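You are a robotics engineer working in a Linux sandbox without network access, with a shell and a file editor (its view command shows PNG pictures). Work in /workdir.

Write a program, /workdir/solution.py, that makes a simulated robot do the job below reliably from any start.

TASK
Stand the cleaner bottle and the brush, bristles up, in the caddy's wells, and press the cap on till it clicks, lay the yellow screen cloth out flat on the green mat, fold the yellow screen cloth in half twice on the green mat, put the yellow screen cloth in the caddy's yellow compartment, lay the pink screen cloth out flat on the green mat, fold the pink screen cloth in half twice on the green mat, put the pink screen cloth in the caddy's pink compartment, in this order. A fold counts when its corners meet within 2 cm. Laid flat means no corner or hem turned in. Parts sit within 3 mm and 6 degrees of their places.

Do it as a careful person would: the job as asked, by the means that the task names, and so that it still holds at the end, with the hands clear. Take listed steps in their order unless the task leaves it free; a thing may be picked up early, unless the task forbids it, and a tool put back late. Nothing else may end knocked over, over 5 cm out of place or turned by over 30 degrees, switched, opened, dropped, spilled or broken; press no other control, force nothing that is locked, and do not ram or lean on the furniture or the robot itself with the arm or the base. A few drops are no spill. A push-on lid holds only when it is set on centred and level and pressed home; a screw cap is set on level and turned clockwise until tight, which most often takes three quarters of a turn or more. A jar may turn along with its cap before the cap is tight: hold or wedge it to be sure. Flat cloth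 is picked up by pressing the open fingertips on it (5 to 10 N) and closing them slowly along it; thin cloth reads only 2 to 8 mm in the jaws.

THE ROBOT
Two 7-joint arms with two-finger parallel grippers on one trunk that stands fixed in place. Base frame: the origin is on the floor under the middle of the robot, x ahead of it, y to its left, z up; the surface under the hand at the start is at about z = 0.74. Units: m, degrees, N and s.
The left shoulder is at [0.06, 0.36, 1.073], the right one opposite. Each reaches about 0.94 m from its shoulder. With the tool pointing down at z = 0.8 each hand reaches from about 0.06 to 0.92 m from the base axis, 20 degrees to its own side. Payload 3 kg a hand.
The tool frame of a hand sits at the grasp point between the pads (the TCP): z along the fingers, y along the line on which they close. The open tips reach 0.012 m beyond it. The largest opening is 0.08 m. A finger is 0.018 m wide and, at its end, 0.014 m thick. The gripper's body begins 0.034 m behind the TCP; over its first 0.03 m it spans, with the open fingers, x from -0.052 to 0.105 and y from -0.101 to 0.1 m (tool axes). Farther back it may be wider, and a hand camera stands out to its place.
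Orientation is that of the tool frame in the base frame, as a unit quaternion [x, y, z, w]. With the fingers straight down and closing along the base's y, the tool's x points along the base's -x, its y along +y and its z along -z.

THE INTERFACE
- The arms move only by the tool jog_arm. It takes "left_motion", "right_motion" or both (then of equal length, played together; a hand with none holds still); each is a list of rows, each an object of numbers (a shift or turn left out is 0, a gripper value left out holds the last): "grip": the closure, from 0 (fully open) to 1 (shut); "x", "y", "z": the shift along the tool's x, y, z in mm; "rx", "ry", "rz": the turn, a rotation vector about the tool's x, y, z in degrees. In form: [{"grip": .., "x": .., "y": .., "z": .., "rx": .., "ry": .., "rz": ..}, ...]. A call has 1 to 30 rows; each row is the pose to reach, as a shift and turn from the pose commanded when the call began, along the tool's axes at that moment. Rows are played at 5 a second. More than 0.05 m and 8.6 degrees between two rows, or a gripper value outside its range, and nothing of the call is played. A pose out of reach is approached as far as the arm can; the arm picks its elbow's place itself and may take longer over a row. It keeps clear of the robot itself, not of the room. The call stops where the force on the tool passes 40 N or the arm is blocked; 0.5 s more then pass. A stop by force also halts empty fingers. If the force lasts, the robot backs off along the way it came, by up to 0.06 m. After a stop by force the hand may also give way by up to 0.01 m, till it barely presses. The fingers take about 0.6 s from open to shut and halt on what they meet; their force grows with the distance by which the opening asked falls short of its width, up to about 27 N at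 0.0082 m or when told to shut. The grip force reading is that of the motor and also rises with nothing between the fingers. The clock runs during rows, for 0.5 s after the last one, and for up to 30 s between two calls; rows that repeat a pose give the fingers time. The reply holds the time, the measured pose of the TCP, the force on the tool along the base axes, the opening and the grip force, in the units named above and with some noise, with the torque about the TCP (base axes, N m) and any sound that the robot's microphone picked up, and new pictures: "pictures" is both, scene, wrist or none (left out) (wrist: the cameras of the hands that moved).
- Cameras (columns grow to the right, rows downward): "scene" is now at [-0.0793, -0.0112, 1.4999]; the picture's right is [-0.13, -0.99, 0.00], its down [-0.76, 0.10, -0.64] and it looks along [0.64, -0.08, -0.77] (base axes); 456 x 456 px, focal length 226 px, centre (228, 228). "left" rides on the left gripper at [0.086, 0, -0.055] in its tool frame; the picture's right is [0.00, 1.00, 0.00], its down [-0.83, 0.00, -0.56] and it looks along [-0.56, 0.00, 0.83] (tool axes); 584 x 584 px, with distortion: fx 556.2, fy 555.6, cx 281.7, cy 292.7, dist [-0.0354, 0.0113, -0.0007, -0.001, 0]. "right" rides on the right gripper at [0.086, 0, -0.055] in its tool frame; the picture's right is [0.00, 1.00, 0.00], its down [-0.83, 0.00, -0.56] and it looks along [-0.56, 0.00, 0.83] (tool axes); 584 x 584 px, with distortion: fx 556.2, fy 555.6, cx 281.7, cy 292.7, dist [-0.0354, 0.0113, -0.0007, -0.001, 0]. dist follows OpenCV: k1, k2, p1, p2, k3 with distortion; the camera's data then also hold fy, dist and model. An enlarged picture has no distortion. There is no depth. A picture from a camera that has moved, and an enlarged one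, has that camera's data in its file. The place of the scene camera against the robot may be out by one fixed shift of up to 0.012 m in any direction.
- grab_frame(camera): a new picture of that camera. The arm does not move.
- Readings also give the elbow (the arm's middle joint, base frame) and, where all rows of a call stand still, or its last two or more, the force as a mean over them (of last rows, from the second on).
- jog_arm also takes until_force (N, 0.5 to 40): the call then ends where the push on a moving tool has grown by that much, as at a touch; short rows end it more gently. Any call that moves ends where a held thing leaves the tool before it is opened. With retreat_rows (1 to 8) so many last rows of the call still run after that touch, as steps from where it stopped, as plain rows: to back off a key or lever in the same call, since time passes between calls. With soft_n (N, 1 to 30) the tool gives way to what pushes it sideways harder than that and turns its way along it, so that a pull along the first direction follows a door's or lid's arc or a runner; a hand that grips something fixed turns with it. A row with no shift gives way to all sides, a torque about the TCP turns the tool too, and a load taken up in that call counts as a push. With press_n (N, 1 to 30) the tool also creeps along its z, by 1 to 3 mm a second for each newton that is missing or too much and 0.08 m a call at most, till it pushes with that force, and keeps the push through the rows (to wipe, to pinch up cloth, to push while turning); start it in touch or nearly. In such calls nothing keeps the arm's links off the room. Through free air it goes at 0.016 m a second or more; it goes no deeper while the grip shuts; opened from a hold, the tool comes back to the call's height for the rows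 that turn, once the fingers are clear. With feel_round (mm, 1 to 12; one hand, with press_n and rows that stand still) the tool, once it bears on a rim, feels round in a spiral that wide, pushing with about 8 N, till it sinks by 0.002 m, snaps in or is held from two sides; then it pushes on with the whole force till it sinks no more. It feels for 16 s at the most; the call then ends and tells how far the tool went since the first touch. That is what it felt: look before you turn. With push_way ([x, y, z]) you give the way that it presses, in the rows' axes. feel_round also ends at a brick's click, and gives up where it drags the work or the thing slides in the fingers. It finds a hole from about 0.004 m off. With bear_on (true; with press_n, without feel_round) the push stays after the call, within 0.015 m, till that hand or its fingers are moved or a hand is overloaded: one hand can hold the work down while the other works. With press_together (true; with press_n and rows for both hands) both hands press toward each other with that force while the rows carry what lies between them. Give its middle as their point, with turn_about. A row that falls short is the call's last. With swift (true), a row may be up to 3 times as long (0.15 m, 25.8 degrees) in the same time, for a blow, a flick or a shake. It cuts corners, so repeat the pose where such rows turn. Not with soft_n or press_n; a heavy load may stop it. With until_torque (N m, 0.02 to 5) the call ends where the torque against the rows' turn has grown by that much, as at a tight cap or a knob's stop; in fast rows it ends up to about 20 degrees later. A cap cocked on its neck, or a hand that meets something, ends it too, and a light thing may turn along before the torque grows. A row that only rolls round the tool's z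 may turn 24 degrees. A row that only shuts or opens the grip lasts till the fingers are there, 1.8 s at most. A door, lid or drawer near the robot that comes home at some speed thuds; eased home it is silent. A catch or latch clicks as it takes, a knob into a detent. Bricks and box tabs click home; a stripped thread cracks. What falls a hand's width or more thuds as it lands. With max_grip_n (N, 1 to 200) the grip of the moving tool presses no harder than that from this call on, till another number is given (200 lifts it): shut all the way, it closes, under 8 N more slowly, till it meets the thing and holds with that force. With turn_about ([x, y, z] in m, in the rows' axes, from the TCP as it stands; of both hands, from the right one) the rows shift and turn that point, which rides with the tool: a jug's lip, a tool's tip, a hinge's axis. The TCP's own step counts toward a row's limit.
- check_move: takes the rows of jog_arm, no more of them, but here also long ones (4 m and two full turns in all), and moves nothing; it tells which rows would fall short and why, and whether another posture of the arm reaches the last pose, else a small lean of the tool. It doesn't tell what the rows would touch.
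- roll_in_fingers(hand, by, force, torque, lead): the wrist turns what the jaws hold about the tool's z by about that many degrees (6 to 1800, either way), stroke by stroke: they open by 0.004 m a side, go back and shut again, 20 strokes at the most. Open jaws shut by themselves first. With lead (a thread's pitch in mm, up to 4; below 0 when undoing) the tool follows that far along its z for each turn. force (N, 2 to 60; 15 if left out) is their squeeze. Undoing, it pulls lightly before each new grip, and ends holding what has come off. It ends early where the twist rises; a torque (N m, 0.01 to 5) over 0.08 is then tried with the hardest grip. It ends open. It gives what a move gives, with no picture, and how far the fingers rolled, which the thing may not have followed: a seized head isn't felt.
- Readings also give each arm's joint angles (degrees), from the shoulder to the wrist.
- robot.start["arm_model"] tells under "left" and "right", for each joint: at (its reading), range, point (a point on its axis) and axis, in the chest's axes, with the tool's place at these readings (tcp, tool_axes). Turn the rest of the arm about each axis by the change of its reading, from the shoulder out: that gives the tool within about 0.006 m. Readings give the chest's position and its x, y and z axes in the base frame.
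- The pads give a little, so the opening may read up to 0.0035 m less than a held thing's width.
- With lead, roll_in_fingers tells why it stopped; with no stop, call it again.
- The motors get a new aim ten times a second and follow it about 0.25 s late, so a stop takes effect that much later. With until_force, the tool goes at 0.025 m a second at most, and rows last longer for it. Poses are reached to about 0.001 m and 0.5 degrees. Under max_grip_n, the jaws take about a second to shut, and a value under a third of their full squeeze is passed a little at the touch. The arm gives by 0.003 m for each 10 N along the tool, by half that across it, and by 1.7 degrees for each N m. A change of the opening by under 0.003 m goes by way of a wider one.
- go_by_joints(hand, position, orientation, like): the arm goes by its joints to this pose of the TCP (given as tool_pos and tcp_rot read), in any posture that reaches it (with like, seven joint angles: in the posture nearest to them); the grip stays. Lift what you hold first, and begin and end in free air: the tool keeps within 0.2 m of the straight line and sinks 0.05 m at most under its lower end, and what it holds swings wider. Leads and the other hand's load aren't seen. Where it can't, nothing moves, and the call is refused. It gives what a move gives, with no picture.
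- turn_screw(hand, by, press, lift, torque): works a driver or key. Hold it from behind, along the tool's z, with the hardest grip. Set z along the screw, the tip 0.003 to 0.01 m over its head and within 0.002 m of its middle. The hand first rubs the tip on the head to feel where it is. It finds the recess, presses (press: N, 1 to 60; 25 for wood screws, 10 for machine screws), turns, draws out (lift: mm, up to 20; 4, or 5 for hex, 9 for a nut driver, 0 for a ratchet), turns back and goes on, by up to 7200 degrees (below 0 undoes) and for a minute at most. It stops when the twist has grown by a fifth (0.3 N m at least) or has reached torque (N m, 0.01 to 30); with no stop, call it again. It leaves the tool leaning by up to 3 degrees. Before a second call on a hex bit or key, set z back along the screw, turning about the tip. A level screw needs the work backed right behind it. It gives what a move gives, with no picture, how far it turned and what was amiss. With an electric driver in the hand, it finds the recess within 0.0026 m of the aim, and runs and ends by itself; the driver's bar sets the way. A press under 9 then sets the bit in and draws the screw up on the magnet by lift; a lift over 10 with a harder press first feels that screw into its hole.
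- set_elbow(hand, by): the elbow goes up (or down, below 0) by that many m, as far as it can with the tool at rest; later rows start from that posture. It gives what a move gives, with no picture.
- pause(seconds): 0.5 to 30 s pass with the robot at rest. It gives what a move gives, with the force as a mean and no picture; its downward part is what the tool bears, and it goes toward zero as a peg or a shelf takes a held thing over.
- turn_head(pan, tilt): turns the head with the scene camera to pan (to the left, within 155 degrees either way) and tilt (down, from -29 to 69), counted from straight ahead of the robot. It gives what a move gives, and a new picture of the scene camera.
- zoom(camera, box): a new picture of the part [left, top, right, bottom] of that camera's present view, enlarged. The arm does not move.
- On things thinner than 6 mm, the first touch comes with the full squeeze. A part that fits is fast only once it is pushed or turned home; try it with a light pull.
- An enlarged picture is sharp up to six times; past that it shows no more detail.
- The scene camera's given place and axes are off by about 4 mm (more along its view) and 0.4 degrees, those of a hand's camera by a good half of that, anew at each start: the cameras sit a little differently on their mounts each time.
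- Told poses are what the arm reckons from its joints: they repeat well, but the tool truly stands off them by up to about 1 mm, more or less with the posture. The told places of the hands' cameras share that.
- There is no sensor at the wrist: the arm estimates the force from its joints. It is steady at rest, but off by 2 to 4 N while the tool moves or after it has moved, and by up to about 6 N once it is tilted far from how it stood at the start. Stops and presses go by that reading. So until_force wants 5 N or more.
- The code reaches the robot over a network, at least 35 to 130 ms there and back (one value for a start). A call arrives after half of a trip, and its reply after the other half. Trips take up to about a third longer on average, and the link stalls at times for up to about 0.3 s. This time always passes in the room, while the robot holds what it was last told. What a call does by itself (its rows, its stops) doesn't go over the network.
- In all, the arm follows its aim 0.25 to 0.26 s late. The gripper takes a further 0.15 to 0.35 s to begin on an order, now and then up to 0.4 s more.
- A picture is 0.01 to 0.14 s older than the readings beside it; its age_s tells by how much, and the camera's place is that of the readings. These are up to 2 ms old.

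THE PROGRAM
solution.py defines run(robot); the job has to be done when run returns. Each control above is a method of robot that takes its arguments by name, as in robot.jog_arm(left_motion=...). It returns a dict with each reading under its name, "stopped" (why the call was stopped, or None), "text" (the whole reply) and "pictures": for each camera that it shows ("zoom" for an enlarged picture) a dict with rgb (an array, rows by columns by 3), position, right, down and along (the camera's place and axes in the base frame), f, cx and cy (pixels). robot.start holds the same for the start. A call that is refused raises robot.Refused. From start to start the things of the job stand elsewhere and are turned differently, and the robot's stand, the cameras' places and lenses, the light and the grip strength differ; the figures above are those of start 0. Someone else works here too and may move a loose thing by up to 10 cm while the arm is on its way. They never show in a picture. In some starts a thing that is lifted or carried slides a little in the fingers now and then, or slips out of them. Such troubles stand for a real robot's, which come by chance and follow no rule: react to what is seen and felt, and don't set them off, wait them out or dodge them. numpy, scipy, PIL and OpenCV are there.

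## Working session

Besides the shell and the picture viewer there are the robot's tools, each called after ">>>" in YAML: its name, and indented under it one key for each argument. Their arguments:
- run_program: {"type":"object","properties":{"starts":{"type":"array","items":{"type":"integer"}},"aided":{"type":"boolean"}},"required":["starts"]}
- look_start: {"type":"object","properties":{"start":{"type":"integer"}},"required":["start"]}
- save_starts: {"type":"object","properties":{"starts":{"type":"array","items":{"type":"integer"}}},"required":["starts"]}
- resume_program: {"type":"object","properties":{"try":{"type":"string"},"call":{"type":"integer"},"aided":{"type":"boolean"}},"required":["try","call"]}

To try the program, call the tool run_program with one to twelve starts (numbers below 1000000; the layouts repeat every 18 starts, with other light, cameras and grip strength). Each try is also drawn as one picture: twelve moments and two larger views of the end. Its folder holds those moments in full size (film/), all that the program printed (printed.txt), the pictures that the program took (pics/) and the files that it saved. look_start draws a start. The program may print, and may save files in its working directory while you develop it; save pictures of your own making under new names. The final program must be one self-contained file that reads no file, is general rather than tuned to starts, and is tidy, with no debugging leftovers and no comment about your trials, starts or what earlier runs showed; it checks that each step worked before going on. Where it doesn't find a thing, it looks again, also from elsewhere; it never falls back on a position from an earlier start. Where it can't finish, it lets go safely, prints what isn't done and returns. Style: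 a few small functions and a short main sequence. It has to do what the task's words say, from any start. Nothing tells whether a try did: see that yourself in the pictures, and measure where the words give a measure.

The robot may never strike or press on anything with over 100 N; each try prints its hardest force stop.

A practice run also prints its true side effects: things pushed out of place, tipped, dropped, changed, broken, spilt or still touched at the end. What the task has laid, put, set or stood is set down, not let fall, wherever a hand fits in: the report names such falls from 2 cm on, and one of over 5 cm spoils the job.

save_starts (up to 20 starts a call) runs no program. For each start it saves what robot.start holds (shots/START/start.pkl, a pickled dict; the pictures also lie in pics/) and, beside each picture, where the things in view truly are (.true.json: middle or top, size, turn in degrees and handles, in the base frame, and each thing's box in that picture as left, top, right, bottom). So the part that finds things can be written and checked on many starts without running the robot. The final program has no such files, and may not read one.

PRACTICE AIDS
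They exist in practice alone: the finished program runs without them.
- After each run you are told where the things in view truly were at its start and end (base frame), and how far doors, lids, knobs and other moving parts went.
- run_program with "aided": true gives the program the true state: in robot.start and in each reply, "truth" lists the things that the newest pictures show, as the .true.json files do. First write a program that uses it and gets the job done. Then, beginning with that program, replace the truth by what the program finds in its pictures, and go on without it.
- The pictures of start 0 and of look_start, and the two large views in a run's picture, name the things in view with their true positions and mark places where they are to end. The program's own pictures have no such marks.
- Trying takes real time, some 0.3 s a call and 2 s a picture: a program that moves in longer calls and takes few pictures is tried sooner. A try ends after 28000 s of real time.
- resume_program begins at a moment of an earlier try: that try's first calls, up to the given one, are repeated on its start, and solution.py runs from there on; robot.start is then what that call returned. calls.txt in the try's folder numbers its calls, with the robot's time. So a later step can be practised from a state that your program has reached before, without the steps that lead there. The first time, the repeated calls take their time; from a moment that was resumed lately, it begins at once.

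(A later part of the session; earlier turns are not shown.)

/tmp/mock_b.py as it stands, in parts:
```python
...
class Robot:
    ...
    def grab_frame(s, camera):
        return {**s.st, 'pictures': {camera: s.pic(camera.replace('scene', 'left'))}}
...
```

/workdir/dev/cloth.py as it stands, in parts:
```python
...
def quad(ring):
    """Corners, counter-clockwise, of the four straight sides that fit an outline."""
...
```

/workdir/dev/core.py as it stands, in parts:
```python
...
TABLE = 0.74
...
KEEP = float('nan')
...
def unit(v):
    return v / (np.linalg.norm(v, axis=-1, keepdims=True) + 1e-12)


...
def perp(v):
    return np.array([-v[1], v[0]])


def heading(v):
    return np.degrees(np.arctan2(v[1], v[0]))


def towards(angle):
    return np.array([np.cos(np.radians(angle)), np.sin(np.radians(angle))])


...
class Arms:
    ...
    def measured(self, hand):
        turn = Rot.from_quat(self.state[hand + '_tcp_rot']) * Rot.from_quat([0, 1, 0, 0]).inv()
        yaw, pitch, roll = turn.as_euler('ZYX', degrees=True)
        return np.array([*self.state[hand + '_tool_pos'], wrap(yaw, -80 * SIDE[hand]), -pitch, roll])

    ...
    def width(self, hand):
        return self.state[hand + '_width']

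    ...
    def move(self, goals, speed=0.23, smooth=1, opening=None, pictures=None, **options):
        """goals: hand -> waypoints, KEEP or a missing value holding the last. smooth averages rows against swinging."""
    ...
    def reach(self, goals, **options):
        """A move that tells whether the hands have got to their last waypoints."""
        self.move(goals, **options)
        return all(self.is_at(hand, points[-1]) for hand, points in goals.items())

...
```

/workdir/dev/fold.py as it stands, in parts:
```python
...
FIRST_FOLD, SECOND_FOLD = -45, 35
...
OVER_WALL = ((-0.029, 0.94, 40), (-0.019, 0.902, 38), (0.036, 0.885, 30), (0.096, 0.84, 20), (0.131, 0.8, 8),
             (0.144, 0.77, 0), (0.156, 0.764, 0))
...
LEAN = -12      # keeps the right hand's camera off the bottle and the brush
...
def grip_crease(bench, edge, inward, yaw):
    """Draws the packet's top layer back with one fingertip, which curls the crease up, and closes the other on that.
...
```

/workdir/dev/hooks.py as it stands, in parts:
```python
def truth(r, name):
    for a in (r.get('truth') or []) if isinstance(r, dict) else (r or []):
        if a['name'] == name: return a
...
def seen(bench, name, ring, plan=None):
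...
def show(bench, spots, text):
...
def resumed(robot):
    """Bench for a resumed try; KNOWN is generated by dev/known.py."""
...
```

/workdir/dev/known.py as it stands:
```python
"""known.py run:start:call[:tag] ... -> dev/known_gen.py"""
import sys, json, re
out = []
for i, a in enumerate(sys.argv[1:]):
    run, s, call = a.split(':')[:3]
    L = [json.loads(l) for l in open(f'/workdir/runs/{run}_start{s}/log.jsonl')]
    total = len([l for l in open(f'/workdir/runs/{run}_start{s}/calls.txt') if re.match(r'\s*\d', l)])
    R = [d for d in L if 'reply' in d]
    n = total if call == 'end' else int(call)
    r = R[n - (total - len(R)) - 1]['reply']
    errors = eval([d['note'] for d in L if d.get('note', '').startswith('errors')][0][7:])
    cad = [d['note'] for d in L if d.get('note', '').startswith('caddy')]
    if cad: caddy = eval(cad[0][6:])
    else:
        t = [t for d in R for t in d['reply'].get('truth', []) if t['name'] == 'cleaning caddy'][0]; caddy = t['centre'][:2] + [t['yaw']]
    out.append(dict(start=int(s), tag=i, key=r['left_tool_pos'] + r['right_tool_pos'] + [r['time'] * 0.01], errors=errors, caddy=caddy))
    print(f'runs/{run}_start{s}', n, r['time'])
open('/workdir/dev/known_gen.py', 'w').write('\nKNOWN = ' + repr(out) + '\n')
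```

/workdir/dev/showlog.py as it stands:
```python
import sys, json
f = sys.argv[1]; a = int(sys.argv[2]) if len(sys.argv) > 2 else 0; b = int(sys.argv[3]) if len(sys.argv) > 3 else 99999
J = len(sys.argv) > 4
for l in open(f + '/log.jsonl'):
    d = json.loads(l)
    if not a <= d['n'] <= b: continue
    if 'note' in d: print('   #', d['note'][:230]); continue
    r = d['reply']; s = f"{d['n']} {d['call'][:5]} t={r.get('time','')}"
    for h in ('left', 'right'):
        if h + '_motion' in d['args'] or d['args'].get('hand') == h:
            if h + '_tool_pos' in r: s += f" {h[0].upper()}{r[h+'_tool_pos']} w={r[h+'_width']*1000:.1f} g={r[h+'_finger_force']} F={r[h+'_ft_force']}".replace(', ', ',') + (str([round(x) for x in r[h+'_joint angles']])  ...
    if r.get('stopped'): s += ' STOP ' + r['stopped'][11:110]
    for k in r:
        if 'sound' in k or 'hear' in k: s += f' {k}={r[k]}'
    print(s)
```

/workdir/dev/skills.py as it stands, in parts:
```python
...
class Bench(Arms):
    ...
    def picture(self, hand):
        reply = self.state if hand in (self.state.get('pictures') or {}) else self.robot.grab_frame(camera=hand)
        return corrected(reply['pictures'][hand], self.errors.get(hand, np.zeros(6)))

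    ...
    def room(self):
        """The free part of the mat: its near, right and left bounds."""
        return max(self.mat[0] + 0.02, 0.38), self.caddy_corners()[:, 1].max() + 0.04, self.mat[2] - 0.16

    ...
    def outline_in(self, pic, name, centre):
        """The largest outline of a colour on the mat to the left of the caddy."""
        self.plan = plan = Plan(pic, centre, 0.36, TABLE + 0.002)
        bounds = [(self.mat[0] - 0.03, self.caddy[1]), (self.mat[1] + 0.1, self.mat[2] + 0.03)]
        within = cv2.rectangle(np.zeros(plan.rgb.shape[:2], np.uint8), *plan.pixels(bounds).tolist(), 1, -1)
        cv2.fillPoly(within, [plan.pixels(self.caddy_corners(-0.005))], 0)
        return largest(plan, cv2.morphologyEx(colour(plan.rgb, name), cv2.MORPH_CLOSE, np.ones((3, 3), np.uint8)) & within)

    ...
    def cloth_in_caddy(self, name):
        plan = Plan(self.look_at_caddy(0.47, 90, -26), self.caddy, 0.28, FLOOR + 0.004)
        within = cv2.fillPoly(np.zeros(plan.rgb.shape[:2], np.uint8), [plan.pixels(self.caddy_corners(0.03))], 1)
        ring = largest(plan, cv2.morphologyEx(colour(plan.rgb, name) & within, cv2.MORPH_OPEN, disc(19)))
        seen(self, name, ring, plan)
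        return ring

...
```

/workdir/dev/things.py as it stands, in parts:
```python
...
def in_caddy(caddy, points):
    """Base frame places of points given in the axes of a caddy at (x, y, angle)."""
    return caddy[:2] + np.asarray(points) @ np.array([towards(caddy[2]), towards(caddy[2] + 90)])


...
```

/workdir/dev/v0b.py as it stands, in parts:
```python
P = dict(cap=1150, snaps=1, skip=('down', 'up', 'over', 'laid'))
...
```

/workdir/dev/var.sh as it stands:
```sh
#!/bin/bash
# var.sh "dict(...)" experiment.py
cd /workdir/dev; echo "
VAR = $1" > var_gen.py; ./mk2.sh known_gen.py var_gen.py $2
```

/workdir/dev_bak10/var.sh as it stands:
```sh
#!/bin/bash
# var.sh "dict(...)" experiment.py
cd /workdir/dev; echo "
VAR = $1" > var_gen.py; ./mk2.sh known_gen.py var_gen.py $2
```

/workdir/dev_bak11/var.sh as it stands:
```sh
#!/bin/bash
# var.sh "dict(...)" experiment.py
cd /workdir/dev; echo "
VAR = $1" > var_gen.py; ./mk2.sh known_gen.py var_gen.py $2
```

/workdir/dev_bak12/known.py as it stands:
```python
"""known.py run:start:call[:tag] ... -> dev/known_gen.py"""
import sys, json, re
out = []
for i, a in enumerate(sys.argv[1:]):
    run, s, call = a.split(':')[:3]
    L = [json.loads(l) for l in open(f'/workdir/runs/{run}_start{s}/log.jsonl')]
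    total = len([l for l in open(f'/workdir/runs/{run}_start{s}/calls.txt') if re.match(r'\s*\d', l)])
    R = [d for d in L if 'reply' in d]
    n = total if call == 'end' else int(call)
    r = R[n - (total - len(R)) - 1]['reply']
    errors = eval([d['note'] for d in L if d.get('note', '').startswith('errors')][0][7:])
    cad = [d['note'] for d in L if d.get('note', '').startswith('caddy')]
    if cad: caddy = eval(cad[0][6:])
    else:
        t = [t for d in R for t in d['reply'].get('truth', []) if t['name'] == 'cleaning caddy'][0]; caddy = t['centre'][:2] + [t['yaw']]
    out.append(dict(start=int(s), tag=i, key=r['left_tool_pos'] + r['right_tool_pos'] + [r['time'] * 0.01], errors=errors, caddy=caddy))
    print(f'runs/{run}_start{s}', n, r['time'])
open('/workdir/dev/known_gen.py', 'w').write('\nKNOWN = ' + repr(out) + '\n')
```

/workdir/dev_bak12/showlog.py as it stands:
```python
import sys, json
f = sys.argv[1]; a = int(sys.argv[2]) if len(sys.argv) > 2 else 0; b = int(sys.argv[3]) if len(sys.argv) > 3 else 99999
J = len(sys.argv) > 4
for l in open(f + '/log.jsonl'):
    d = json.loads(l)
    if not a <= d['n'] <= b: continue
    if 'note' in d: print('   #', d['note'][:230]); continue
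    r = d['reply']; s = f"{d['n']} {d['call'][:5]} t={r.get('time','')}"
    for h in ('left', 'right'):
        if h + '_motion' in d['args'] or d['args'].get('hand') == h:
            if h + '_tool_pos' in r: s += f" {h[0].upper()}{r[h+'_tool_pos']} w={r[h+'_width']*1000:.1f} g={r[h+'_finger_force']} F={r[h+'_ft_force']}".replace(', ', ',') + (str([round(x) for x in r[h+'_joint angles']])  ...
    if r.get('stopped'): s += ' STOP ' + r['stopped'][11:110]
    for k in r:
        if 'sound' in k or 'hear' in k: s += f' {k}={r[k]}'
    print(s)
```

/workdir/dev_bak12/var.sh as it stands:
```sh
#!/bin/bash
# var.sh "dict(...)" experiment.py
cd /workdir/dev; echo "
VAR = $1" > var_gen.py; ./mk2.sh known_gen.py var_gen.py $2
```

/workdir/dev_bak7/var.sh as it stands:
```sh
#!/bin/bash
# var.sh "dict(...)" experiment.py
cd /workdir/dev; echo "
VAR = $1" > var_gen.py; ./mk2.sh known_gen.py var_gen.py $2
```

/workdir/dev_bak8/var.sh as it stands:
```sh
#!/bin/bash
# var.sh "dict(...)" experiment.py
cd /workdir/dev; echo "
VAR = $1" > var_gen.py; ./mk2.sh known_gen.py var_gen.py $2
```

```bash
cd /workdir; cat dev/skills.py
```

```text
# ---------------------------------------------------------------- the work place

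SHOULDER = {hand: np.array([0.06, 0.36 * side, 1.073]) for hand, side in SIDE.items()}
TILT = 21       # of the fingers that set a hem down
GRIP = 20       # on cloth, in N
ELBOW_UP = [10, 10, 0, 125, 0, 55, -80]     # joint angles


def view_pose(centre, height, yaw, pitch=-30):
    """The hand pose whose camera looks at a point of the table from that height."""
    turn = attitude(yaw, pitch)
    along = turn.apply([-0.56, 0, 0.83])
    camera = np.array([*centre[:2], TABLE]) + along * height / along[2]
    return (*(camera - turn.apply([0.086, 0, -0.055])), yaw, pitch, 0)


def strain(hand, place):
    """By how much a pose, or a place on the table, lies beyond the reach of a hand."""
    pose = np.r_[place, (0, 0, TOUCH, 0, 0, 0)[len(place):]]
    axis = attitude(*pose[3:]).apply(UP) if pose[4:].any() else -UP
    wrist = pose[:3] - 0.207 * axis - SHOULDER[hand]
    stretch = np.hypot(np.linalg.norm(np.cross(wrist, axis)) - 0.088, wrist @ axis) - 0.711
    return max(stretch, 0.24 - dist(pose, SHOULDER[hand]), 0.27 - pose[0])


def in_reach(hand, place):
    return strain(hand, place) < 0


def pair(middle, angle, gap, z, pitch=0):
    """Poses of two hands side by side, cameras outward, the pair facing angle."""
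    return {hand: (*(middle + side * towards(angle + 90) * gap / 2), z, angle - 90 * side, pitch, 0)
            for hand, side in SIDE.items()}


def leaning(poses, ahead, roll):
    """The same poses with the fingers pointing that many degrees ahead."""
    return {hand: (*pose[:5], roll * np.sign(towards(pose[3] + 90) @ ahead)) for hand, pose in poses.items()}


def in_turn(*pairs):
    return {hand: [poses[hand] for poses in pairs] for hand in SIDE}


def pair_angle(left, right):
    return wrap(heading(np.subtract(left[:2], right[:2])) - 90)


def lean(gap):
    """Hands that work close together lean apart."""
    return float(np.clip((0.16 - gap) * 250, 0, 15))


class Bench(Arms):
    """The arms together with what has been found out about the work place."""

    def __init__(self, robot):
        super().__init__(robot)
        self.errors = {}        # of the hand cameras' mounts
        self.mat = None         # near edge, far edge, left edge
        self.caddy = None       # x, y, and the heading from the yellow to the pink compartment
        self.places = {}        # where each part and cloth was last seen or put
        self.other = None       # outline of the cloth that waits its turn

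    def picture(self, hand):
        reply = self.state if hand in (self.state.get('pictures') or {}) else self.robot.grab_frame(camera=hand)
        return corrected(reply['pictures'][hand], self.errors.get(hand, np.zeros(6)))

    def calibrate(self, centre):
        views = []
        for turn, height, pitch in ((50, 0.3, 0), (0, 0.47, -8), (-50, 0.3, 0)):
            self.move({hand: [view_pose(centre, height, turn - 90 * side, pitch)] for hand, side in SIDE.items()},
                      smooth=2, opening=0.08, pictures='wrist')
            views += [(hand, self.picture(hand)) for hand in SIDE]
        self.errors = mount_errors(views, centre)

    def find_bearings(self):
        """Finds the mat and the caddy with the head's camera, then more closely with those of the hands."""
        pic = self.state['pictures']['scene']
        for pan in (0, -25, 25, None):
            self.mat = mat_bounds(pic, (0.65, 0), 0.75)
            self.caddy, match = caddy_pose(pic, (0.65, -0.15), 0.5)
            if self.mat is not None and match > 0.25:
                break
            if pan is None:
                raise Failed('the mat and the caddy are not to be seen')
            self.move({hand: [(0.45, 0.6 * side, 1.1)] for hand, side in SIDE.items()})
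            pic = self.robot.turn_head(pan=pan, tilt=48)['pictures']['scene']
        near, right, left = self.room()
        for name in COMPARTMENTS:
            ring = self.outline_in(pic, name, (near + 0.2, left))
            self.places[name] = np.array([near + 0.2, left]) if ring is None else ring.mean(axis=0)
        self.calibrate(np.array([near + 0.15, right + 0.14]))
        end = ((self.mat[0] + self.mat[1]) / 2, self.mat[2] - 0.2)
        self.move({'left': [view_pose(end, 0.6, -90)], 'right': [self.rest_pose('right')]}, pictures='wrist')
        closer = mat_bounds(self.picture('left'), end, 0.33)
        if closer is not None:
            self.mat = np.where(abs(closer - self.mat) < 0.04, closer, self.mat)

    def look_at_caddy(self, *first_view):
        """Finds the caddy anew with the right hand's camera from (height, yaw, pitch), and gives the picture."""
        self.untwist()
        self.park('left')
        for view in (first_view, (0.58, 90, -10), (0.58, 45, -10)):
            self.move({'right': [view_pose(self.caddy, *view)]}, opening=0.08, pictures='wrist')
            pic = self.picture('right')
            caddy, match = caddy_pose(pic, self.caddy, 0.3)
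            if match > 0.4:
                self.caddy = caddy
                return pic
        raise Failed('the caddy is not to be seen')

    def well(self, part):
        return in_caddy(self.caddy, part.well)

    def caddy_corners(self, margin=0.0):
        return in_caddy(self.caddy, rectangle((0, 0), 0.195 + margin, 0.128 + margin))

    def room(self):
        """The free part of the mat: its near, right and left bounds."""
        return max(self.mat[0] + 0.02, 0.38), self.caddy_corners()[:, 1].max() + 0.04, self.mat[2] - 0.16

    def placed(self, figure):
        """The shift that brings a figure into the free part of the mat, as near to both arms as may be."""
        near, right, left = self.room()
        low, high = np.min(figure, axis=0), np.max(figure, axis=0)
        return np.array([near - low[0], max(right - low[1], min(-(low[1] + high[1]) / 2, left - high[1]))])

    def rest_pose(self, hand):
        y = self.room()[1] - 0.2 if hand == 'right' else max(self.room()[1] + 0.35, 0.3)
        return (0.53, y, 1.03, -90 * SIDE[hand], 0, 0)

    def park(self, hand):
        if not self.is_at(hand, self.rest_pose(hand)):
            self.move({hand: [self.rest_pose(hand)]})

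    def untwist(self, always=False):
        """Sets right an arm whose elbow has wandered aside, before it meets a joint's limit or the other arm."""
        for hand in SIDE:
            joints, pose = self.state[hand + '_joint angles'], self.rest_pose(hand)
            if always or abs(joints[2]) > 25 or joints[3] < 20:
                self.move({hand: [(KEEP, KEEP, max(self.pose(hand)[2], 1.0))]})
                with suppress(self.robot.Refused):
                    self.state = self.robot.go_by_joints(hand=hand, position=[float(v) for v in pose[:3]], like=ELBOW_UP,
                                                         orientation=attitude(*pose[3:]).as_quat().tolist())
                self.aims[hand] = self.measured(hand)

    def outline_in(self, pic, name, centre):
        """The largest outline of a colour on the mat to the left of the caddy."""
        self.plan = plan = Plan(pic, centre, 0.36, TABLE + 0.002)
        bounds = [(self.mat[0] - 0.03, self.caddy[1]), (self.mat[1] + 0.1, self.mat[2] + 0.03)]
        within = cv2.rectangle(np.zeros(plan.rgb.shape[:2], np.uint8), *plan.pixels(bounds).tolist(), 1, -1)
        cv2.fillPoly(within, [plan.pixels(self.caddy_corners(-0.005))], 0)
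        return largest(plan, cv2.morphologyEx(colour(plan.rgb, name), cv2.MORPH_CLOSE, np.ones((3, 3), np.uint8)) & within)

    def cloth_outline(self, name, centre, height):
        """The cloth's outline as the left hand's camera sees it from above, and whether it is seen whole."""
        views = [view_pose(centre + 0.1 * height * towards(yaw), height, yaw) for yaw in (-90, -115, -140, -165)]
        self.untwist()
        self.move({'left': [min(views, key=lambda view: max(strain('left', view), -0.04))], 'right': [self.rest_pose('right')]},
                  opening=0.08, pictures='wrist')
        pic = self.picture('left')
        ring = self.outline_in(pic, name, centre)
        if ring is None:
            return None, False
        u, v = project(pic, np.c_[ring, np.full(len(ring), TABLE)]).T
        across = abs(u - pic['cx'])
        return ring, not np.any((across > 274) | (v < 6) | (v > 576) | ((v > 420) & (across > 188)))

    def find_cloth(self, name, height=0.52):
        """The cloth's outline, looked for where it should be and then all over the mat. None if it is not there."""
        near, right, left = self.room()
        others = [np.array([x, y]) for y in (left, right + 0.1) for x in (near + 0.28, near + 0.1)]
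        centre = self.places[name]
        for _ in range(7):
            ring, whole = self.cloth_outline(name, np.array([np.clip(centre[0], 0.42, 0.74), centre[1]]), height)
            if whole or ring is None and not others:
                break
            centre, height = others.pop(0) if ring is None else (ring.min(axis=0) + ring.max(axis=0)) / 2, 0.58
        if ring is not None:
            self.places[name] = ring.mean(axis=0)
            seen(self, name, ring)
        return ring

    def cloth_in_caddy(self, name):
        plan = Plan(self.look_at_caddy(0.47, 90, -26), self.caddy, 0.28, FLOOR + 0.004)
        within = cv2.fillPoly(np.zeros(plan.rgb.shape[:2], np.uint8), [plan.pixels(self.caddy_corners(0.03))], 1)
        ring = largest(plan, cv2.morphologyEx(colour(plan.rgb, name) & within, cv2.MORPH_OPEN, disc(19)))
        seen(self, name, ring, plan)
        return ring

    def on_mat(self, points, margin):
        return all(self.mat[0] - margin < x < self.mat[1] + margin and y < self.mat[2] + margin for x, y in points)

    def can_pinch(self, hand, spot):
        fingers = [spot.at + towards(spot.across) * offset for offset in (-0.04, 0, 0.04)]
        blocks = [self.caddy_corners(0.008)] + ([] if self.other is None else [self.other])
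        return (in_reach(hand, spot.at) and in_reach(hand, spot.at + spot.shift) and self.on_mat(fingers, 0.014)
                and all(depth_in(block, finger) < -0.012 for block in blocks for finger in fingers))

    def can_hold(self, spots):
        left, right = spots['left'].at, spots['right'].at
        angle, gap = pair_angle(left, right), dist(left, right)
        yaws = [wrap(spots[hand].across + 90, angle - 90 * side, 180) for hand, side in SIDE.items()]
        twist = max(abs(yaw - angle + 90 * side) for yaw, side in zip(yaws, SIDE.values()))
        return (abs(angle) < (62 if gap > 0.2 else 50) and gap > 0.095 + 0.002 * twist
                and all(abs(yaw + 80 * side) < 90 for yaw, side in zip(yaws, SIDE.values()))
                and all(self.can_pinch(hand, spot) for hand, spot in spots.items()))


# ---------------------------------------------------------------- handling cloth

def wobbling(path):
    """The path with a slight turn in every other row: a row without any motion would wait for the fingers."""
    path = np.array(path)
    path[-2::-2, 3] += 0.6
    return path


def slide(bench, shifts, last, step, force):
    """Presses the fingertips on the cloth and takes them to another opening in steps, each hand shifting along."""
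    ends = {hand: bench.pose(hand)[:2] + shift for hand, shift in shifts.items()}
    for _ in range(3):
        firsts = {hand: bench.width(hand) for hand in shifts}
        counts = {hand: int(max(abs(last - firsts[hand]) / step, dist(end, bench.pose(hand)) / 0.02) + 0.5) for hand, end in ends.items()}
        rows = np.arange(-5, max(counts.values()) + 2)
        paths, openings = {}, {}
        for hand, end in ends.items():
            pose, parts = bench.pose(hand), np.clip(rows / max(counts[hand], 1), 0, 1)
            path = np.array([[*(pose[:2] + part * (end - pose[:2])), *pose[2:]] for part in parts])
            paths[hand] = wobbling(path) if dist(end, pose) < 0.001 * counts[hand] else path
            openings[hand] = [None] * 5 + list(np.linspace(firsts[hand], last, counts[hand] + 1)[1:])
        reply = bench.play(paths, openings, press_n=force, max_grip_n=200)
        if not reply['stopped'] or all(abs(bench.width(hand) - last) < 0.005 for hand in shifts):
            break


def squeeze(bench, hands, rise, ease=0.003):
    """Eases the fingertips off the mat, shuts them and lifts. Cloth that is squeezed and pressed at once rears up."""
    eased = {hand: np.r_[bench.pose(hand)[:2], bench.measured(hand)[2] + ease, bench.pose(hand)[3:]] for hand in hands}
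    paths = {hand: [pose + (0, 0, rise * part, 0, 0, 0) for part in (0, 0, 0, 0.3, 1)] for hand, pose in eased.items()}
    for openings in ([None, 0], [0], [0]):
        if not bench.play(paths, dict.fromkeys(hands, openings), max_grip_n=GRIP)['stopped']:
            break


def holding(bench, hands):
    return [hand for hand in hands if 0.0009 < bench.width(hand) < 0.03]


def hover(bench, spots, span):
    """Brings the open hands over their spots. True if they get there."""
    angle, pitch = 0, 0
    if len(spots) == 2:
        angle, pitch = pair_angle(spots['left'].at, spots['right'].at), lean(dist(spots['left'].at, spots['right'].at))
    for hand in set(SIDE) - set(spots):
        bench.park(hand)
    yaws = {hand: wrap(spot.across + 90, angle - (90 if len(spots) == 2 else 80) * SIDE[hand], 180) for hand, spot in spots.items()}
    return bench.go({hand: (*spot.at, TOUCH + 0.07, yaws[hand], pitch, 0) for hand, spot in spots.items()}, opening=span, max_grip_n=200)


def pinch(bench, spots, span=SPAN, force=7, rise=0.025, step=0.008, ajar=0.013):
    """Presses the open fingertips on the cloth, closes them slowly and lifts a little. True if every hand has cloth."""
    bench.move({hand: [(*spot.at, TOUCH + 0.008)] for hand, spot in spots.items()}, speed=0.16)
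    slide(bench, {hand: spot.shift * (1 - ajar / span) for hand, spot in spots.items()}, ajar, step, force)
    squeeze(bench, spots, rise)
    return len(holding(bench, spots)) == len(spots)


def smooth_out(bench, shifts, span, force):
    """Opens the fingers while they press on the cloth, which spreads what they had pinched up, and lifts them."""
    slide(bench, shifts, span, span / 5, force)
    bench.move({hand: [(KEEP, KEEP, TOUCH + 0.08)] for hand in shifts})


def put_back(bench, spots, span=SPAN):
    if all(dist(bench.pose(hand), spot.at + spot.shift) < 0.02 and bench.pose(hand)[2] < TOUCH + 0.05
           for hand, spot in spots.items()):
        bench.move({hand: [(KEEP, KEEP, TOUCH + 0.005)] for hand in spots}, speed=0.08)
        smooth_out(bench, {hand: -spot.shift for hand, spot in spots.items()}, span, 7)


def let_down(bench):
    """Sets down the cloth that still hangs from a hand, and gives its new middle."""
    near, right, left = bench.room()
    hands = holding(bench, SIDE)
    if len(hands) == 2:
        bench.move({'right': [()]}, opening=0.06)
    for hand in hands[:1]:
        first, last = (0.09, 0.34) if hand == 'left' else (0.17, 0.05)
        way = [(near + 0.12, right + first, 1.1, -90 * SIDE[hand], 0, 0), (KEEP, right + last, TOUCH + 0.012)]
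        for attempt in range(3):
            if attempt:
                bench.untwist(always=True)
            bench.go({name: (KEEP, KEEP, 1.1) for name in SIDE})
            bench.park(other_hand(hand))
            if bench.reach({hand: way}, smooth=3):
                break
        else:
            bench.move({hand: [(KEEP, KEEP, TOUCH + 0.012)]}, until_force=8)
        bench.move({hand: [()]}, opening=0.06)
        bench.move({hand: [(KEEP, KEEP, TOUCH + 0.08)]})
    return np.array([near + 0.12, right + 0.2])


def drag_out(bench, ring, first, last, skip=0):
    """Lifts the cloth by one tip and draws it along the mat from first to last. Gives its new middle."""
    middle = ring.mean(axis=0)
    ranked = sorted(tips(ring), key=lambda tip: (dist(tip.at, last) < 0.09) - tip.corner - 4 * dist(tip.at, middle))
    spots = [spot for tip in ranked for spot in tip_spots(tip)] + [edge_spot(ring, i) for i in range(0, len(ring), 20)]
    choices = [(hand, spot) for hand in SIDE for spot in spots if bench.can_pinch(hand, spot)]
    if not choices:
        raise Failed('no part of the cloth can be reached')
    hand, spot = choices[skip % len(choices)]
    show(bench, {hand: spot}, 'drag')
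    if not (hover(bench, {hand: spot}, SPAN) and pinch(bench, {hand: spot})):
        note(bench, 'MISS', bench.width(hand))
        put_back(bench, {hand: spot})
        return None
    if hand == 'right':
        return let_down(bench)
    over = middle if in_reach(hand, middle) else spot.at
    bench.move({hand: [(*over, 1.0), (*over, 1.16), (*first, 1.16, -90)]}, smooth=4)
    way = [(*(first + part * (last - first)), z) for part, z in ((0.36, 1.04), (0.87, 0.81), (1, TOUCH + 0.01))]
    if not bench.reach({hand: way}, speed=0.19, smooth=3):
        return let_down(bench)
    bench.move({hand: [()]}, opening=0.06)
    bench.move({hand: [(KEEP, KEEP, TOUCH + 0.08)]})
    return (first + last) / 2


def pair_on(point, end, ahead, angle, gap):
    """The poses of both hands at a point (distance to go, height, roll) of a straight course."""
    return leaning(pair(end - ahead * point[0], angle, gap, point[1], lean(gap)), ahead, point[2])


def along(course, *line):
    return in_turn(*[pair_on(point, *line) for point in course])


def draw_along(bench, goals, speed):
    """Takes a cloth along a course with both hands. True if they get to its end and still have the cloth."""
    return len(holding(bench, SIDE)) == 2 and bench.reach(goals, speed=speed, smooth=4) and len(holding(bench, SIDE)) == 2


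def over_edge(bench, end, top, length):
    """A course that lets a hanging cloth down in front of the table and draws it over the edge, that length below the hands.

    The edge strokes layers together and turns out corners that are tucked under.
    """
    edge = end[0] - bench.mat[0] + 0.023
    tilt = -np.clip(290 * (0.403 - bench.mat[0]), 20, 42)       # close to the trunk, the elbows would fold up
    arc = [(edge - length * np.cos(rise), TABLE + length * np.sin(rise), tilt * (0.6 * rise - 0.25)) for rise in (1.2, 0.8, 0.4)]
    return [(edge + 0.035, top, tilt), (edge + 0.035, TABLE + length, tilt), *arc]


def lay_course(bench, hold, gap, top):
    """Where a held cloth is laid: the pair's angle, the way of the drag, its length and end, and the cloth's middle."""
    held = pair_angle(hold.spots['left'].at, hold.spots['right'].at)
    way = -1 if hold.body is None or hold.body @ towards(held) > 0 else 1
    side = SIDE.get(hold.corner_hand, 1)
    courses = []
    for angle in (35 * side, 0) if hold.corner_hand and hold.length < 0.17 else (0,):
        ahead, across = way * towards(angle), side * towards(angle + 90)
        if hold.body is None:
            figure = [across * (gap / 2 + 0.03), -across * (gap / 2 + 0.03), ahead * 0.08, -ahead * 0.22]
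        else:
            corner = across * (gap / 2 + 0.014) + ahead * 0.085
            figure = [corner - a * across - b * ahead for a in (0, min(gap + 0.07, SIZE)) for b in (0, SIZE)]
        end = bench.placed(figure)
        runs = [run for run in np.arange(0.1, top - TABLE, 0.01)
                if all(in_reach(hand, pose) for hand, pose in pair(end - ahead * run, angle, gap, top).items())]
        runs *= all(in_reach(hand, pose) for hand, pose in pair(end + ahead * 0.04, angle, gap, TOUCH).items())
        courses.append((angle, ahead, max(runs, default=0.1), end, end + (np.min(figure, axis=0) + np.max(figure, axis=0)) / 2))
    return max(courses, key=lambda course: min(course[2], 0.27))


def spread(bench, hold, span):
    """Lifts the cloth in two hands, pulls it taut and lays it down with its body trailing. Gives its new middle."""
    spots = {hand: widened(spot, span) for hand, spot in hold.spots.items()}
    if not (hover(bench, spots, span) and pinch(bench, spots, span)):
        note(bench, 'MISS', bench.width('left'), bench.width('right'))
        put_back(bench, spots, span)
        return None
    left, right = bench.pose('left')[:2], bench.pose('right')[:2]
    gap, top = dist(left, right), 1.04 if hold.length > 0.22 and hold.body is not None else 1.1
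    angle, ahead, run, end, middle = lay_course(bench, hold, max(gap, hold.length), top)
    course = [(run, top, 0), (0.66 * run, TABLE + 0.72 * (top - TABLE), 0), (0.08, 0.81, TILT)]
    if ahead[0] > 0.99:
        course = over_edge(bench, end, top, 0.19)
    lifted = pair((left + right) / 2 + (0 if hold.body is None else 0.1 * hold.body), pair_angle(left, right), gap, 1.025, lean(gap))
    bench.move({hand: [lifted[hand], *poses] for hand, poses in along(course[:1], end, ahead, angle, gap).items()}, smooth=4)
    if len(holding(bench, SIDE)) == 2:
        bench.move(along(course[:1], end, ahead, angle, max(gap, hold.length) + 0.05), speed=0.025, until_force=5)
    note(bench, 'gap', round(gap, 3), round(dist(bench.pose('left'), bench.pose('right')), 3), 'run', round(run, 2), bench.width('left'), bench.width('right'))
    gap = dist(bench.pose('left'), bench.pose('right'))
    if not draw_along(bench, along(course + [(0.03, TOUCH + 0.028, TILT), (0, TOUCH + 0.028, TILT)], end, ahead, angle, gap), 0.16):
        note(bench, 'LOST', bench.width('left'), bench.width('right'))
        return let_down(bench)
    bench.move(along([(0, TOUCH + 0.005, TILT), (-0.003, TOUCH + 0.002, 0)], end, ahead, angle, gap), speed=0.04)
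    note(bench, 'down', bench.pose('left')[:2].round(3).tolist(), bench.pose('right')[:2].round(3).tolist(), ahead.round(2).tolist())
    smooth_out(bench, dict.fromkeys(SIDE, ahead * 0.05), 0.08, 5)
    return middle


def nip(bench, at, yaw, span, shift, roll=0):
    """A pinch of the right hand, which leans away from the caddy's wells. True if it has cloth."""
    above = (*at, TOUCH + 0.14, yaw, -12, roll)
    bench.park('left')
    if not bench.go({'right': above}, opening=span, max_grip_n=200):
        return False
    bench.move({'right': [(*at, TOUCH + 0.014)]})
    slide(bench, {'right': shift}, 0.012, 0.004, 5)
    squeeze(bench, ['right'], 0.004, 0.002)
    return bool(holding(bench, ['right']))


def fetch_back(bench, name):
    """Takes a cloth out of the caddy and lays it on the mat."""
    for attempt in range(4):
        ring = bench.cloth_in_caddy(name)
        if ring is None:
            return
        show(bench, {}, 'fetch')
        places = [in_caddy(bench.caddy, np.add(middle, offset)) for middle in COMPARTMENTS.values()
                  for offset in product((-0.035, 0, 0.035), (0, 0.03, 0.06))]
        at = sorted(places, key=lambda place: -depth_in(ring, place))[attempt]
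        if nip(bench, at, bench.caddy[2] + 90, 0.06, np.zeros(2)):
            bench.places[name] = let_down(bench)
            return
        bench.move({'right': [(KEEP, KEEP, TOUCH + 0.14)]})


def on_the_mat(bench, name):
    """The cloth's outline on the mat; it is fetched if it lies in the caddy."""
    ring = bench.find_cloth(name)
    if ring is None:
        fetch_back(bench, name)
        ring = bench.find_cloth(name)
    if ring is None:
        raise Failed(f'the {name} cloth is not to be found')
    return ring


def turn_on_mat(bench, ring, angle):
    """Turns the cloth about its middle under the open fingertips and shifts it within reach. Gives its new middle."""
    middle = centre_of(ring)
    turned = (ring - middle) @ np.array([towards(angle), towards(angle + 90)])
    goal = bench.placed(turned)
    pivot = np.maximum(goal, (goal[0], bench.room()[1] + np.linalg.norm(turned, axis=1).max() - 0.04))
    twist = angle + np.clip(0.35 * angle, -25, 25)      # the cloth lags behind the fingers
    bench.park('right')
    if bench.go({'left': (*middle, TOUCH + 0.07, -85 - twist / 2, 0, 0)}, opening=0.08):
        bench.move({'left': [(KEEP, KEEP, TOUCH + 0.008)]}, speed=0.16)
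        bench.play({'left': [bench.pose('left')] * 5}, press_n=5)
        bench.move({'left': [pivot, (*pivot, KEEP, -85 + twist / 2), goal]}, speed=0.08, press_n=5)
        bench.move({'left': [(KEEP, KEEP, TOUCH + 0.08)]})
    return goal


def stroke_corners(bench, corners, trailing):
    """Strokes the two corners that trailed outwards with shut fingers just above the mat, as they may have been left standing up."""
    ways = [(corner, 0.04 * unit(corner - corners.mean(axis=0))) for corner in sorted(corners, key=lambda at: -at @ trailing)[:2]]
    spots, low = by_hand(*[Spot(corner - way, 0, way) for corner, way in ways]), TOUCH + 0.004
    if bench.can_hold(spots) and hover(bench, spots, 0.001):
        bench.move({hand: [(KEEP, KEEP, low + 0.01)] for hand in SIDE}, speed=0.16)
        bench.move({hand: [(*spot.at, low), spot.at + spot.shift, (KEEP, KEEP, low + 0.025)] for hand, spot in spots.items()}, speed=0.055)


def nearly_open(ring):
    return area(ring) > 0.76 * SIZE ** 2


def ranked_holds(ring, crosswise, tried):
    """All ways to take the cloth in two hands, the best first. tried: the way into the cloth from a hem that was of no use."""
    def rated(hold):
        if hold.body is None:
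            return hold
        share = 0.4 * nearly_open(ring) if hold.body @ tried > 0.7 else 1
        return hold._replace(worth=hold.worth * share * (0.92 - 0.08 * hold.body[0]))
    found = tips(ring)
    holds = map(rated, [*corner_holds(ring, found), *hem_holds(ring, found), *(cross_holds(ring, found) if crosswise else ())])
    return sorted((hold for hold in holds if hold.worth > 0.1), key=lambda hold: -hold.worth)


def is_handy(bench, ring, hold):
    """Whether the hands get at a hold. A cloth that is nearly open is taken by its far hem, to go over the table's edge."""
    return bench.can_hold(hold.spots) and not (nearly_open(ring) and (hold.body is None or hold.body[0] > 0))


def worth_turning(ring, best, handy):
    """Whether a hem that the hands can't get at promises much more than the best one that they can."""
    return (best.body is not None and best.worth > max(0.55, 1.3 * handy[0].worth if handy else 0)
            and depth_in(ring, centre_of(ring)) > 0.055 and in_reach('left', centre_of(ring)))


def lay_flat(bench, name):
    """Opens the cloth out step by step until it lies flat where it can be folded. Gives its corners."""
    misses, stalls, widest, crosswise, turned, laid = 0, 0, 0, True, False, np.zeros(2)
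    for _ in range(60):
        ring = on_the_mat(bench, name)
        if laid.any() and has_shape(ring, SIZE, SIZE, 0.016, 0.026):
            show(bench, {}, 'stroke')
            stroke_corners(bench, quad(ring), laid)
            ring = on_the_mat(bench, name)
        corners = corners_of(ring)
        if has_shape(ring, SIZE, SIZE, 0.011, 0.011) and bench.on_mat(corners, 0.004) and first_creases(bench, corners):
            return corners
        if area(ring) > widest + 0.002:
            stalls, widest = 0, area(ring)
        elif not misses and not turned:
            stalls += 1
        holds = ranked_holds(ring, crosswise, laid * (stalls > (area(ring) > 0.93 * SIZE ** 2))) if misses < 4 and stalls < 5 else []
        handy = [hold for hold in holds if is_handy(bench, ring, hold)]
        turned = bool(holds) and not turned and worth_turning(ring, holds[0], handy)
        if turned:
            show(bench, holds[0].spots, f'turn{-heading(-holds[0].body):.0f}')
            bench.places[name], laid = turn_on_mat(bench, ring, -heading(-holds[0].body)), np.zeros(2)
            continue
        handy = handy or [hold for hold in holds if bench.can_hold(hold.spots)]
        if handy:
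            hold = handy[min(misses // 2, len(handy) - 1)]
            show(bench, hold.spots, f'{"x" if hold.body is None else "h" if hold.corner_hand else "c"}{hold.worth:.1f}' + ('' if hold.body is None else 'NF'[int(hold.body[0] < 0)]))
            middle = spread(bench, hold, SPAN + 0.014 * (misses % 2))
            laid = np.zeros(2) if hold.body is None or middle is None else np.array([np.sign(hold.body[0]), 0])
        else:
            near, right, left = bench.room()
            first = np.array([near + 0.1, max(right + 0.02, -0.16)])
            middle = drag_out(bench, ring, first, np.array([near + 0.1, min(first[1] + 0.42, left + 0.08)]), misses)
            widest = 0
        misses = misses + 1 if middle is None else 0
        if middle is not None:
            bench.places[name], crosswise = middle, not handy or hold.body is not None
    raise Failed(f'the {name} cloth does not come to lie flat')


def move_aside(bench, name):
    """Gathers the cloth that has to wait at the mat's far left if it is in the other's way."""
    near, right, left = bench.room()
    x, y = min(bench.mat[1] - 0.1, 0.8), bench.mat[2] - 0.085
    for attempt in range(3):
        ring = on_the_mat(bench, name)
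        if attempt == 2 or not np.any((ring[:, 0] < near + 0.33) & (ring[:, 1] < min(right + 0.38, left - 0.04))):
            break
        if drag_out(bench, ring, np.array([x - 0.08, y]), np.array([x + 0.02, y]), attempt) is not None:
            bench.places[name] = np.array([x - 0.04, y])
    show(bench, {}, 'aside')
    return ring
```

```bash
cd /workdir; sed -n 118,140p runs/087_start135/calls.txt | cut -c1-150; grep -n "BOTTLE\|BRUSH\|COMPARTMENTS\|FLOOR" dev/things.py | head -20
cat > dev/h20.py <<'EOF'

END = [(0.144, 0.77, 0), (0.156, 0.764, 0)]
COURSES = dict(
    now=list(OVER_WALL),
    low=[(-0.13, 0.94, 40), (-0.12, 0.89, 40), (-0.03, 0.80, 40), (0.04, 0.795, 35), (0.125, 0.785, 10)] + END,
    mid=[(-0.08, 0.94, 40), (-0.07, 0.89, 40), (-0.02, 0.835, 40), (0.06, 0.82, 30), (0.131, 0.795, 8)] + END,
    edge=[(-0.11, 0.94, 40), (-0.11, 0.82, 40), (-0.03, 0.81, 40), (0.04, 0.80, 35), (0.125, 0.785, 10)] + END,
    high=[(-0.06, 0.94, 40), (-0.05, 0.89, 40), (0.0, 0.86, 40), (0.07, 0.84, 30), (0.131, 0.8, 8)] + END,
    free=[(0.015, 0.94, 30), (0.02, 0.90, 30), (0.08, 0.85, 20), (0.131, 0.8, 8)] + END,
)

def run(robot):
    robot, bench, start, tag = resumed(robot); name = 'yellow'
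    P.update(snaps=0, off=0.022, lean=-12, speed=0.08, list=[], strokes=[]); P.update(VAR); print(VAR)
    globals()['LEAN'] = P['lean']
    ring = bench.outline_in(bench.picture("left"), name, np.array([bench.mat[0] + 0.15, bench.room()[1] + 0.1])); seen(bench, name, ring)
    corners = quad(ring)
    a, b = max(zip(corners, np.roll(corners, -1, axis=0)), key=lambda side: sum(side) @ towards(SECOND_FOLD))
    edge, inward = (a + b) / 2 + unit(b - a) * P['off'], perp(unit(b - a))
    K0 = np.array(truth(bench.robot.last_truth, 'yellow screen cloth')['own_corners']); order = np.argsort(-K0[:, 2])
    def state(tag, angle, grab=True):
        if grab: bench.robot.grab_frame(camera='scene')
        t = truth(bench.robot.last_truth, 'yellow screen cloth'); K = np.array(t['own_corners'])[order]; p = bench.measured('right')
        R = np.array([towards(angle + 90), -towards(angle)])
        print(tag.ljust(12), max(round(1000 * np.linalg.norm(K[i] - K[j])) for i, j in combinations(range(4), 2)),
              str(((K[1:, :2] - K[0, :2]) @ R.T * 1000).round().astype(int).tolist()).replace(' ', ''), ((K[:, 2] - TABLE) * 1000).round().astype(int).tolist(),
              'at', ((K[:, :2].mean(0) - p[:2]) @ R.T * 1000).round().astype(int).tolist(), 'w', round(bench.width('right') * 1000, 1), round(bench.state['time']))
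    state('mat', SECOND_FOLD, False)
    ok = grip_crease(bench, edge, inward, heading(-inward) + 90)
    bench.move({'right': [(*(edge + inward * 0.07), 0.85), (*(edge + inward * 0.12), 0.94)]}, speed=0.1, smooth=3)
    state('hang', SECOND_FOLD)
    for i, (wall, kind, *more) in enumerate(P['list']):
        C = COURSES[kind] if isinstance(kind, str) else kind
        if wall == 'near': point, angle = (-0.193, 0.0215 + P['off']), 0
        if wall == 'side': point, angle = (0.097 + P['off'] - 0.005, 0.126), -90
        if wall == 'far': point, angle = (0.193, 0.0415 - P['off']), 180
        point, angle = in_caddy(bench.caddy, point), angle + bench.caddy[2]
        def at(past, z, roll):
            yaw, sign = (angle + 90, 1) if wall != 'far' else (angle - 90, -1)
            y, p, r = Rot.from_euler('ZXY', [yaw, sign * roll, -LEAN], degrees=True).as_euler('ZYX', degrees=True)
            return (*(point + towards(angle) * past), z, y, -p, r)
        course = [at(*c) for c in C]
        bench.move({'right': course[:1]}, speed=0.12, smooth=4)
        ok = bench.reach({'right': course[1:]}, speed=more[0] if more else P['speed'], smooth=3)
        state(f"{wall} {kind if isinstance(kind, str) else i}" + '' * ok + ' SHORT' * (not ok), angle)
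        if i < len(P['list']) - 1:
            bench.move({'right': [at(0.12, 0.83, 0), at(0.06, 0.94, 0)]}, speed=0.12, smooth=3)
    bench.move({'right': [()]}, opening=0.02)
    bench.move({'right': [(KEEP, KEEP, 0.9)]}); state('end', angle)
    bench.cloth_in_caddy(name); show(bench, {}, "")
EOF
python3 dev/known.py 087:135:126; python3 dev/showlog.py runs/087_start135 122 130 | cut -c1-220
```

```text
118 310.4 s jog_arm
119 310.5 s grab_frame
120 316.8 s jog_arm
121 316.9 s grab_frame
122 322.6 s jog_arm
123 322.7 s grab_frame
124 324.2 s jog_arm
125 325.4 s jog_arm
126 328.1 s jog_arm
127 329.0 s jog_arm
128 331.8 s go_by_joints
129 333.6 s jog_arm
130 336.6 s jog_arm
131 337.8 s jog_arm
132 339.6 s jog_arm
133 341.3 s jog_arm
134 345.3 s jog_arm
135 347.7 s jog_arm
136 347.9 s grab_frame
137 351.1 s jog_arm
138 355.2 s jog_arm
139 359.6 s jog_arm
140 360.7 s jog_arm
5:FLOOR, RIM = TABLE + 0.004, TABLE + 0.036       # of the caddy
6:COMPARTMENTS = {'yellow': (-0.097, 0.0275), 'pink': (0.097, 0.0275)}        # in the caddy's own axes
10:BOTTLE = Part('bottle', 'blue', [(1, 18, 28, 18, 1), (28, 18, 66, 18, 0), (66, 18, 80, 18, 1), (80, 18, 91, 12, 1),
12:BRUSH = Part('brush', 'wood', [(1, 14, 52, 14, 1), (52, 14, 65, 14, 0), (65, 12, 93, 15, 0)], 0.064, 0.028, (0.03, -0.097))
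39:    corners = rectangle(COMPARTMENTS[name], 0.0815 + margin, 0.079 + margin)
45:    plan = Plan(pic, centre, half, FLOOR, half / 250)
46:    masks = {name: colour(plan.rgb, name).astype(np.float32) for name in COMPARTMENTS}
87:    pixels = project(pic, np.c_[points, np.full(len(points), FLOOR)]).astype(int)
95:    depth = (RIM - FLOOR) * 1000
126:    blobs = [blob for blob in blobs if dist(on_plane(pic, blob, FLOOR)[0], near) < 0.4][:4]
128:    seeds = [on_plane(pic, blob, FLOOR + height)[0] for blob in blobs for height in heights]
131:        return -agreement(mask, painted(pic, part, np.r_[place, FLOOR]))
133:    return max((Sighting(np.r_[place, FLOOR], -cost(place)) for place in found), key=lambda s: s.match, default=None)
runs/087_start135 126 328.1
122 jog_a t=322.6 L[0.5384,0.0777,0.7651] w=6.4 g=17.9 F=[1.4,-0.9,3.0] R[0.6063,-0.0183,0.7644] w=5.0 g=18.5 F=[-1.9,0.3,0.9]
123 grab_ t=
   # now set 11 [[-2,-4,0],[1,-3,2],[3,6,-1],[-2,0,-1]] top 0.788 [(3, 13, 6.4), (1, 12, 5.0)]
124 jog_a t=324.2 L[0.5385,0.0788,0.7641] w=30.4 g=0.0 F=[1.7,0.7,1.6] R[0.6062,-0.0181,0.7634] w=30.0 g=0.1 F=[-0.9,0.1,-1.3]
125 jog_a t=325.4 L[0.5384,0.0777,0.8317] w=30.4 g=0.1 F=[1.9,1.3,0.2] R[0.606,-0.0176,0.831] w=30.0 g=0.1 F=[-0.2,0.4,-0.5]
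126 jog_a t=328.1 L[0.5362,-0.0581,1.0981] w=79.7 g=0.0 F=[1.8,-0.2,0.2] R[0.5297,-0.3165,1.03] w=80.0 g=0.0 F=[0.1,0.6,-0.8]
   # shape 10 yellow 0.28 [4, 4, 6, 7, 10, 11] [154, 152, 149, 154] 5
   # seen 10 yellow 0.28 a0.27 m5 [[0.432, 0.041, 0.742], [0.435, 0.042, 0.745], [0.436, 0.051, 0.741], [0.432, 0.045, 0.741]] [0.15399999916553497, 0.15199999511241913, 0.14900000393390656, 0.15399999916553497] 328
127 jog_a t=329.0 L[0.5362,-0.0579,1.0982] w=79.7 g=0.0 F=[2.4,-0.2,0.0]
128 go_by t=331.8 L[0.5298,0.2998,1.0301] w=79.7 g=0.0 F=[0.4,-0.7,-0.8]
129 jog_a t=333.6 R[0.6069,-0.3078,1.1231] w=80.0 g=0.0 F=[0.1,-0.4,0.9]
   # act 10 take
130 jog_a t=336.6 R[0.5812,0.0781,0.8108] w=38.8 g=0.1 F=[-0.2,0.0,-0.4]
```

```bash
cd /workdir; bash dev/var.sh "dict(list=[('near','now'),('near','low'),('near','mid'),('near','edge'),('near','free'),('near','now'),('near','high'),('side','low'),('side','mid'),('side','now'),('near','low')])" h20.py
```

```text
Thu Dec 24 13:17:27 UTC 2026
```

>>> resume_program:
  try: "runs/087_start135"
  call: 126
  aided: true

```text
start 135: the program crashed; ended at 328 s after 0 calls; force stops 3, the hardest at 40 N; side effects: none; picture: runs/088_start135/film.png
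truly, at the start (base frame, m): cleaning caddy middle [0.605, -0.295, 0.758], turned -93.0 degrees; screen cleaner bottle middle [0.555, -0.293, 0.803], turned -93.0 degrees; dusting brush middle [0.658, -0.238, 0.791], turned -93.0 degrees; bottle cap middle [0.464, -0.224, 0.76], turned 87.0 degrees; yellow screen cloth middle [0.488, 0.308, 0.758], its own corners [[0.428, 0.239, 0.741], [0.477, 0.314, 0.741], [0.534, 0.408, 0.741], [0.571, 0.335, 0.753]], 21% lying open; green mat top [0.607, -0.125, 0.74], turned -90.0 degrees; caddy's yellow compartment top [0.51, -0.264, 0.744], turned -93.0 degrees; pink screen cloth middle [0.725, 0.304, 0.761], its own corners [[0.634, 0.255, 0.741], [0.67, 0.363, 0.742], [0.682, 0.404, 0.769], [0.798, 0.228, 0.767]], 27% lying open; caddy's pink compartment top [0.704, -0.273, 0.744], turned -93.0 degrees; orange t-shirt middle [0.571, -0.596, 0.793], its own corners (two of the hem, then the upper outer ends) [[0.691, -0.576, 0.795], [0.687, -0.641, 0.79], [0.6, -0.667, 0.791], [0.605, -0.525, 0.793]], the middle of its top edge [0.696, -0.597, 0.789], 28% lying open
truly, at the end (base frame, m): cleaning caddy middle [0.601, -0.305, 0.758], turned -90.0 degrees; screen cleaner bottle middle [0.521, -0.402, 0.803], turned -90.0 degrees; dusting brush middle [0.631, -0.402, 0.791], turned -40.0 degrees; bottle cap middle [0.521, -0.402, 0.853], turned 149.0 degrees; yellow screen cloth middle [0.526, 0.016, 0.744], its own corners [[0.432, 0.041, 0.742], [0.435, 0.042, 0.745], [0.436, 0.051, 0.741], [0.432, 0.045, 0.741]], 28% lying open; green mat top [0.607, -0.125, 0.74], turned -90.0 degrees; caddy's yellow compartment top [0.504, -0.278, 0.744], turned -90.0 degrees; pink screen cloth middle [0.745, 0.411, 0.759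], its own corners [[0.74, 0.362, 0.741], [0.662, 0.44, 0.741], [0.786, 0.323, 0.741], [0.831, 0.36, 0.746]], 23% lying open; caddy's pink compartment top [0.698, -0.278, 0.744], turned -90.0 degrees; orange t-shirt middle [0.571, -0.596, 0.793], its own corners (two of the hem, then the upper outer ends) [[0.691, -0.576, 0.795], [0.687, -0.641, 0.79], [0.6, -0.667, 0.791], [0.605, -0.525, 0.793]], the middle of its top edge [0.696, -0.597, 0.789], 28% lying open; folded orange t-shirt middle [0.58, -0.603, 0.771], turned -89.0 degrees; folded orange t-shirt middle [0.589, -0.598, 0.75], turned -91.0 degrees
Traceback (most recent call last):
  File "solution.py", line 1611, in run
    P.update(snaps=0, off=0.022, lean=-12, speed=0.08, list=[], strokes=[]); P.update(VAR); print(VAR)
    ^
NameError: name 'P' is not defined. Did you mean: 'UP'?
```

```bash
cd /workdir; sed -i '1a P = dict(cap=9999)' dev/h20.py; head -4 dev/h20.py; bash dev/var.sh "dict(list=[('near','now'),('near','low'),('near','mid'),('near','edge'),('near','free'),('near','now'),('near','high'),('side','low'),('side','mid'),('side','now')])" h20.py; python3 -m pyflakes solution.py 2>/dev/null | head
```

```text
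P = dict(cap=9999)
END = [(0.144, 0.77, 0), (0.156, 0.764, 0)]
COURSES = dict(
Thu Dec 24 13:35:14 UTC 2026
```

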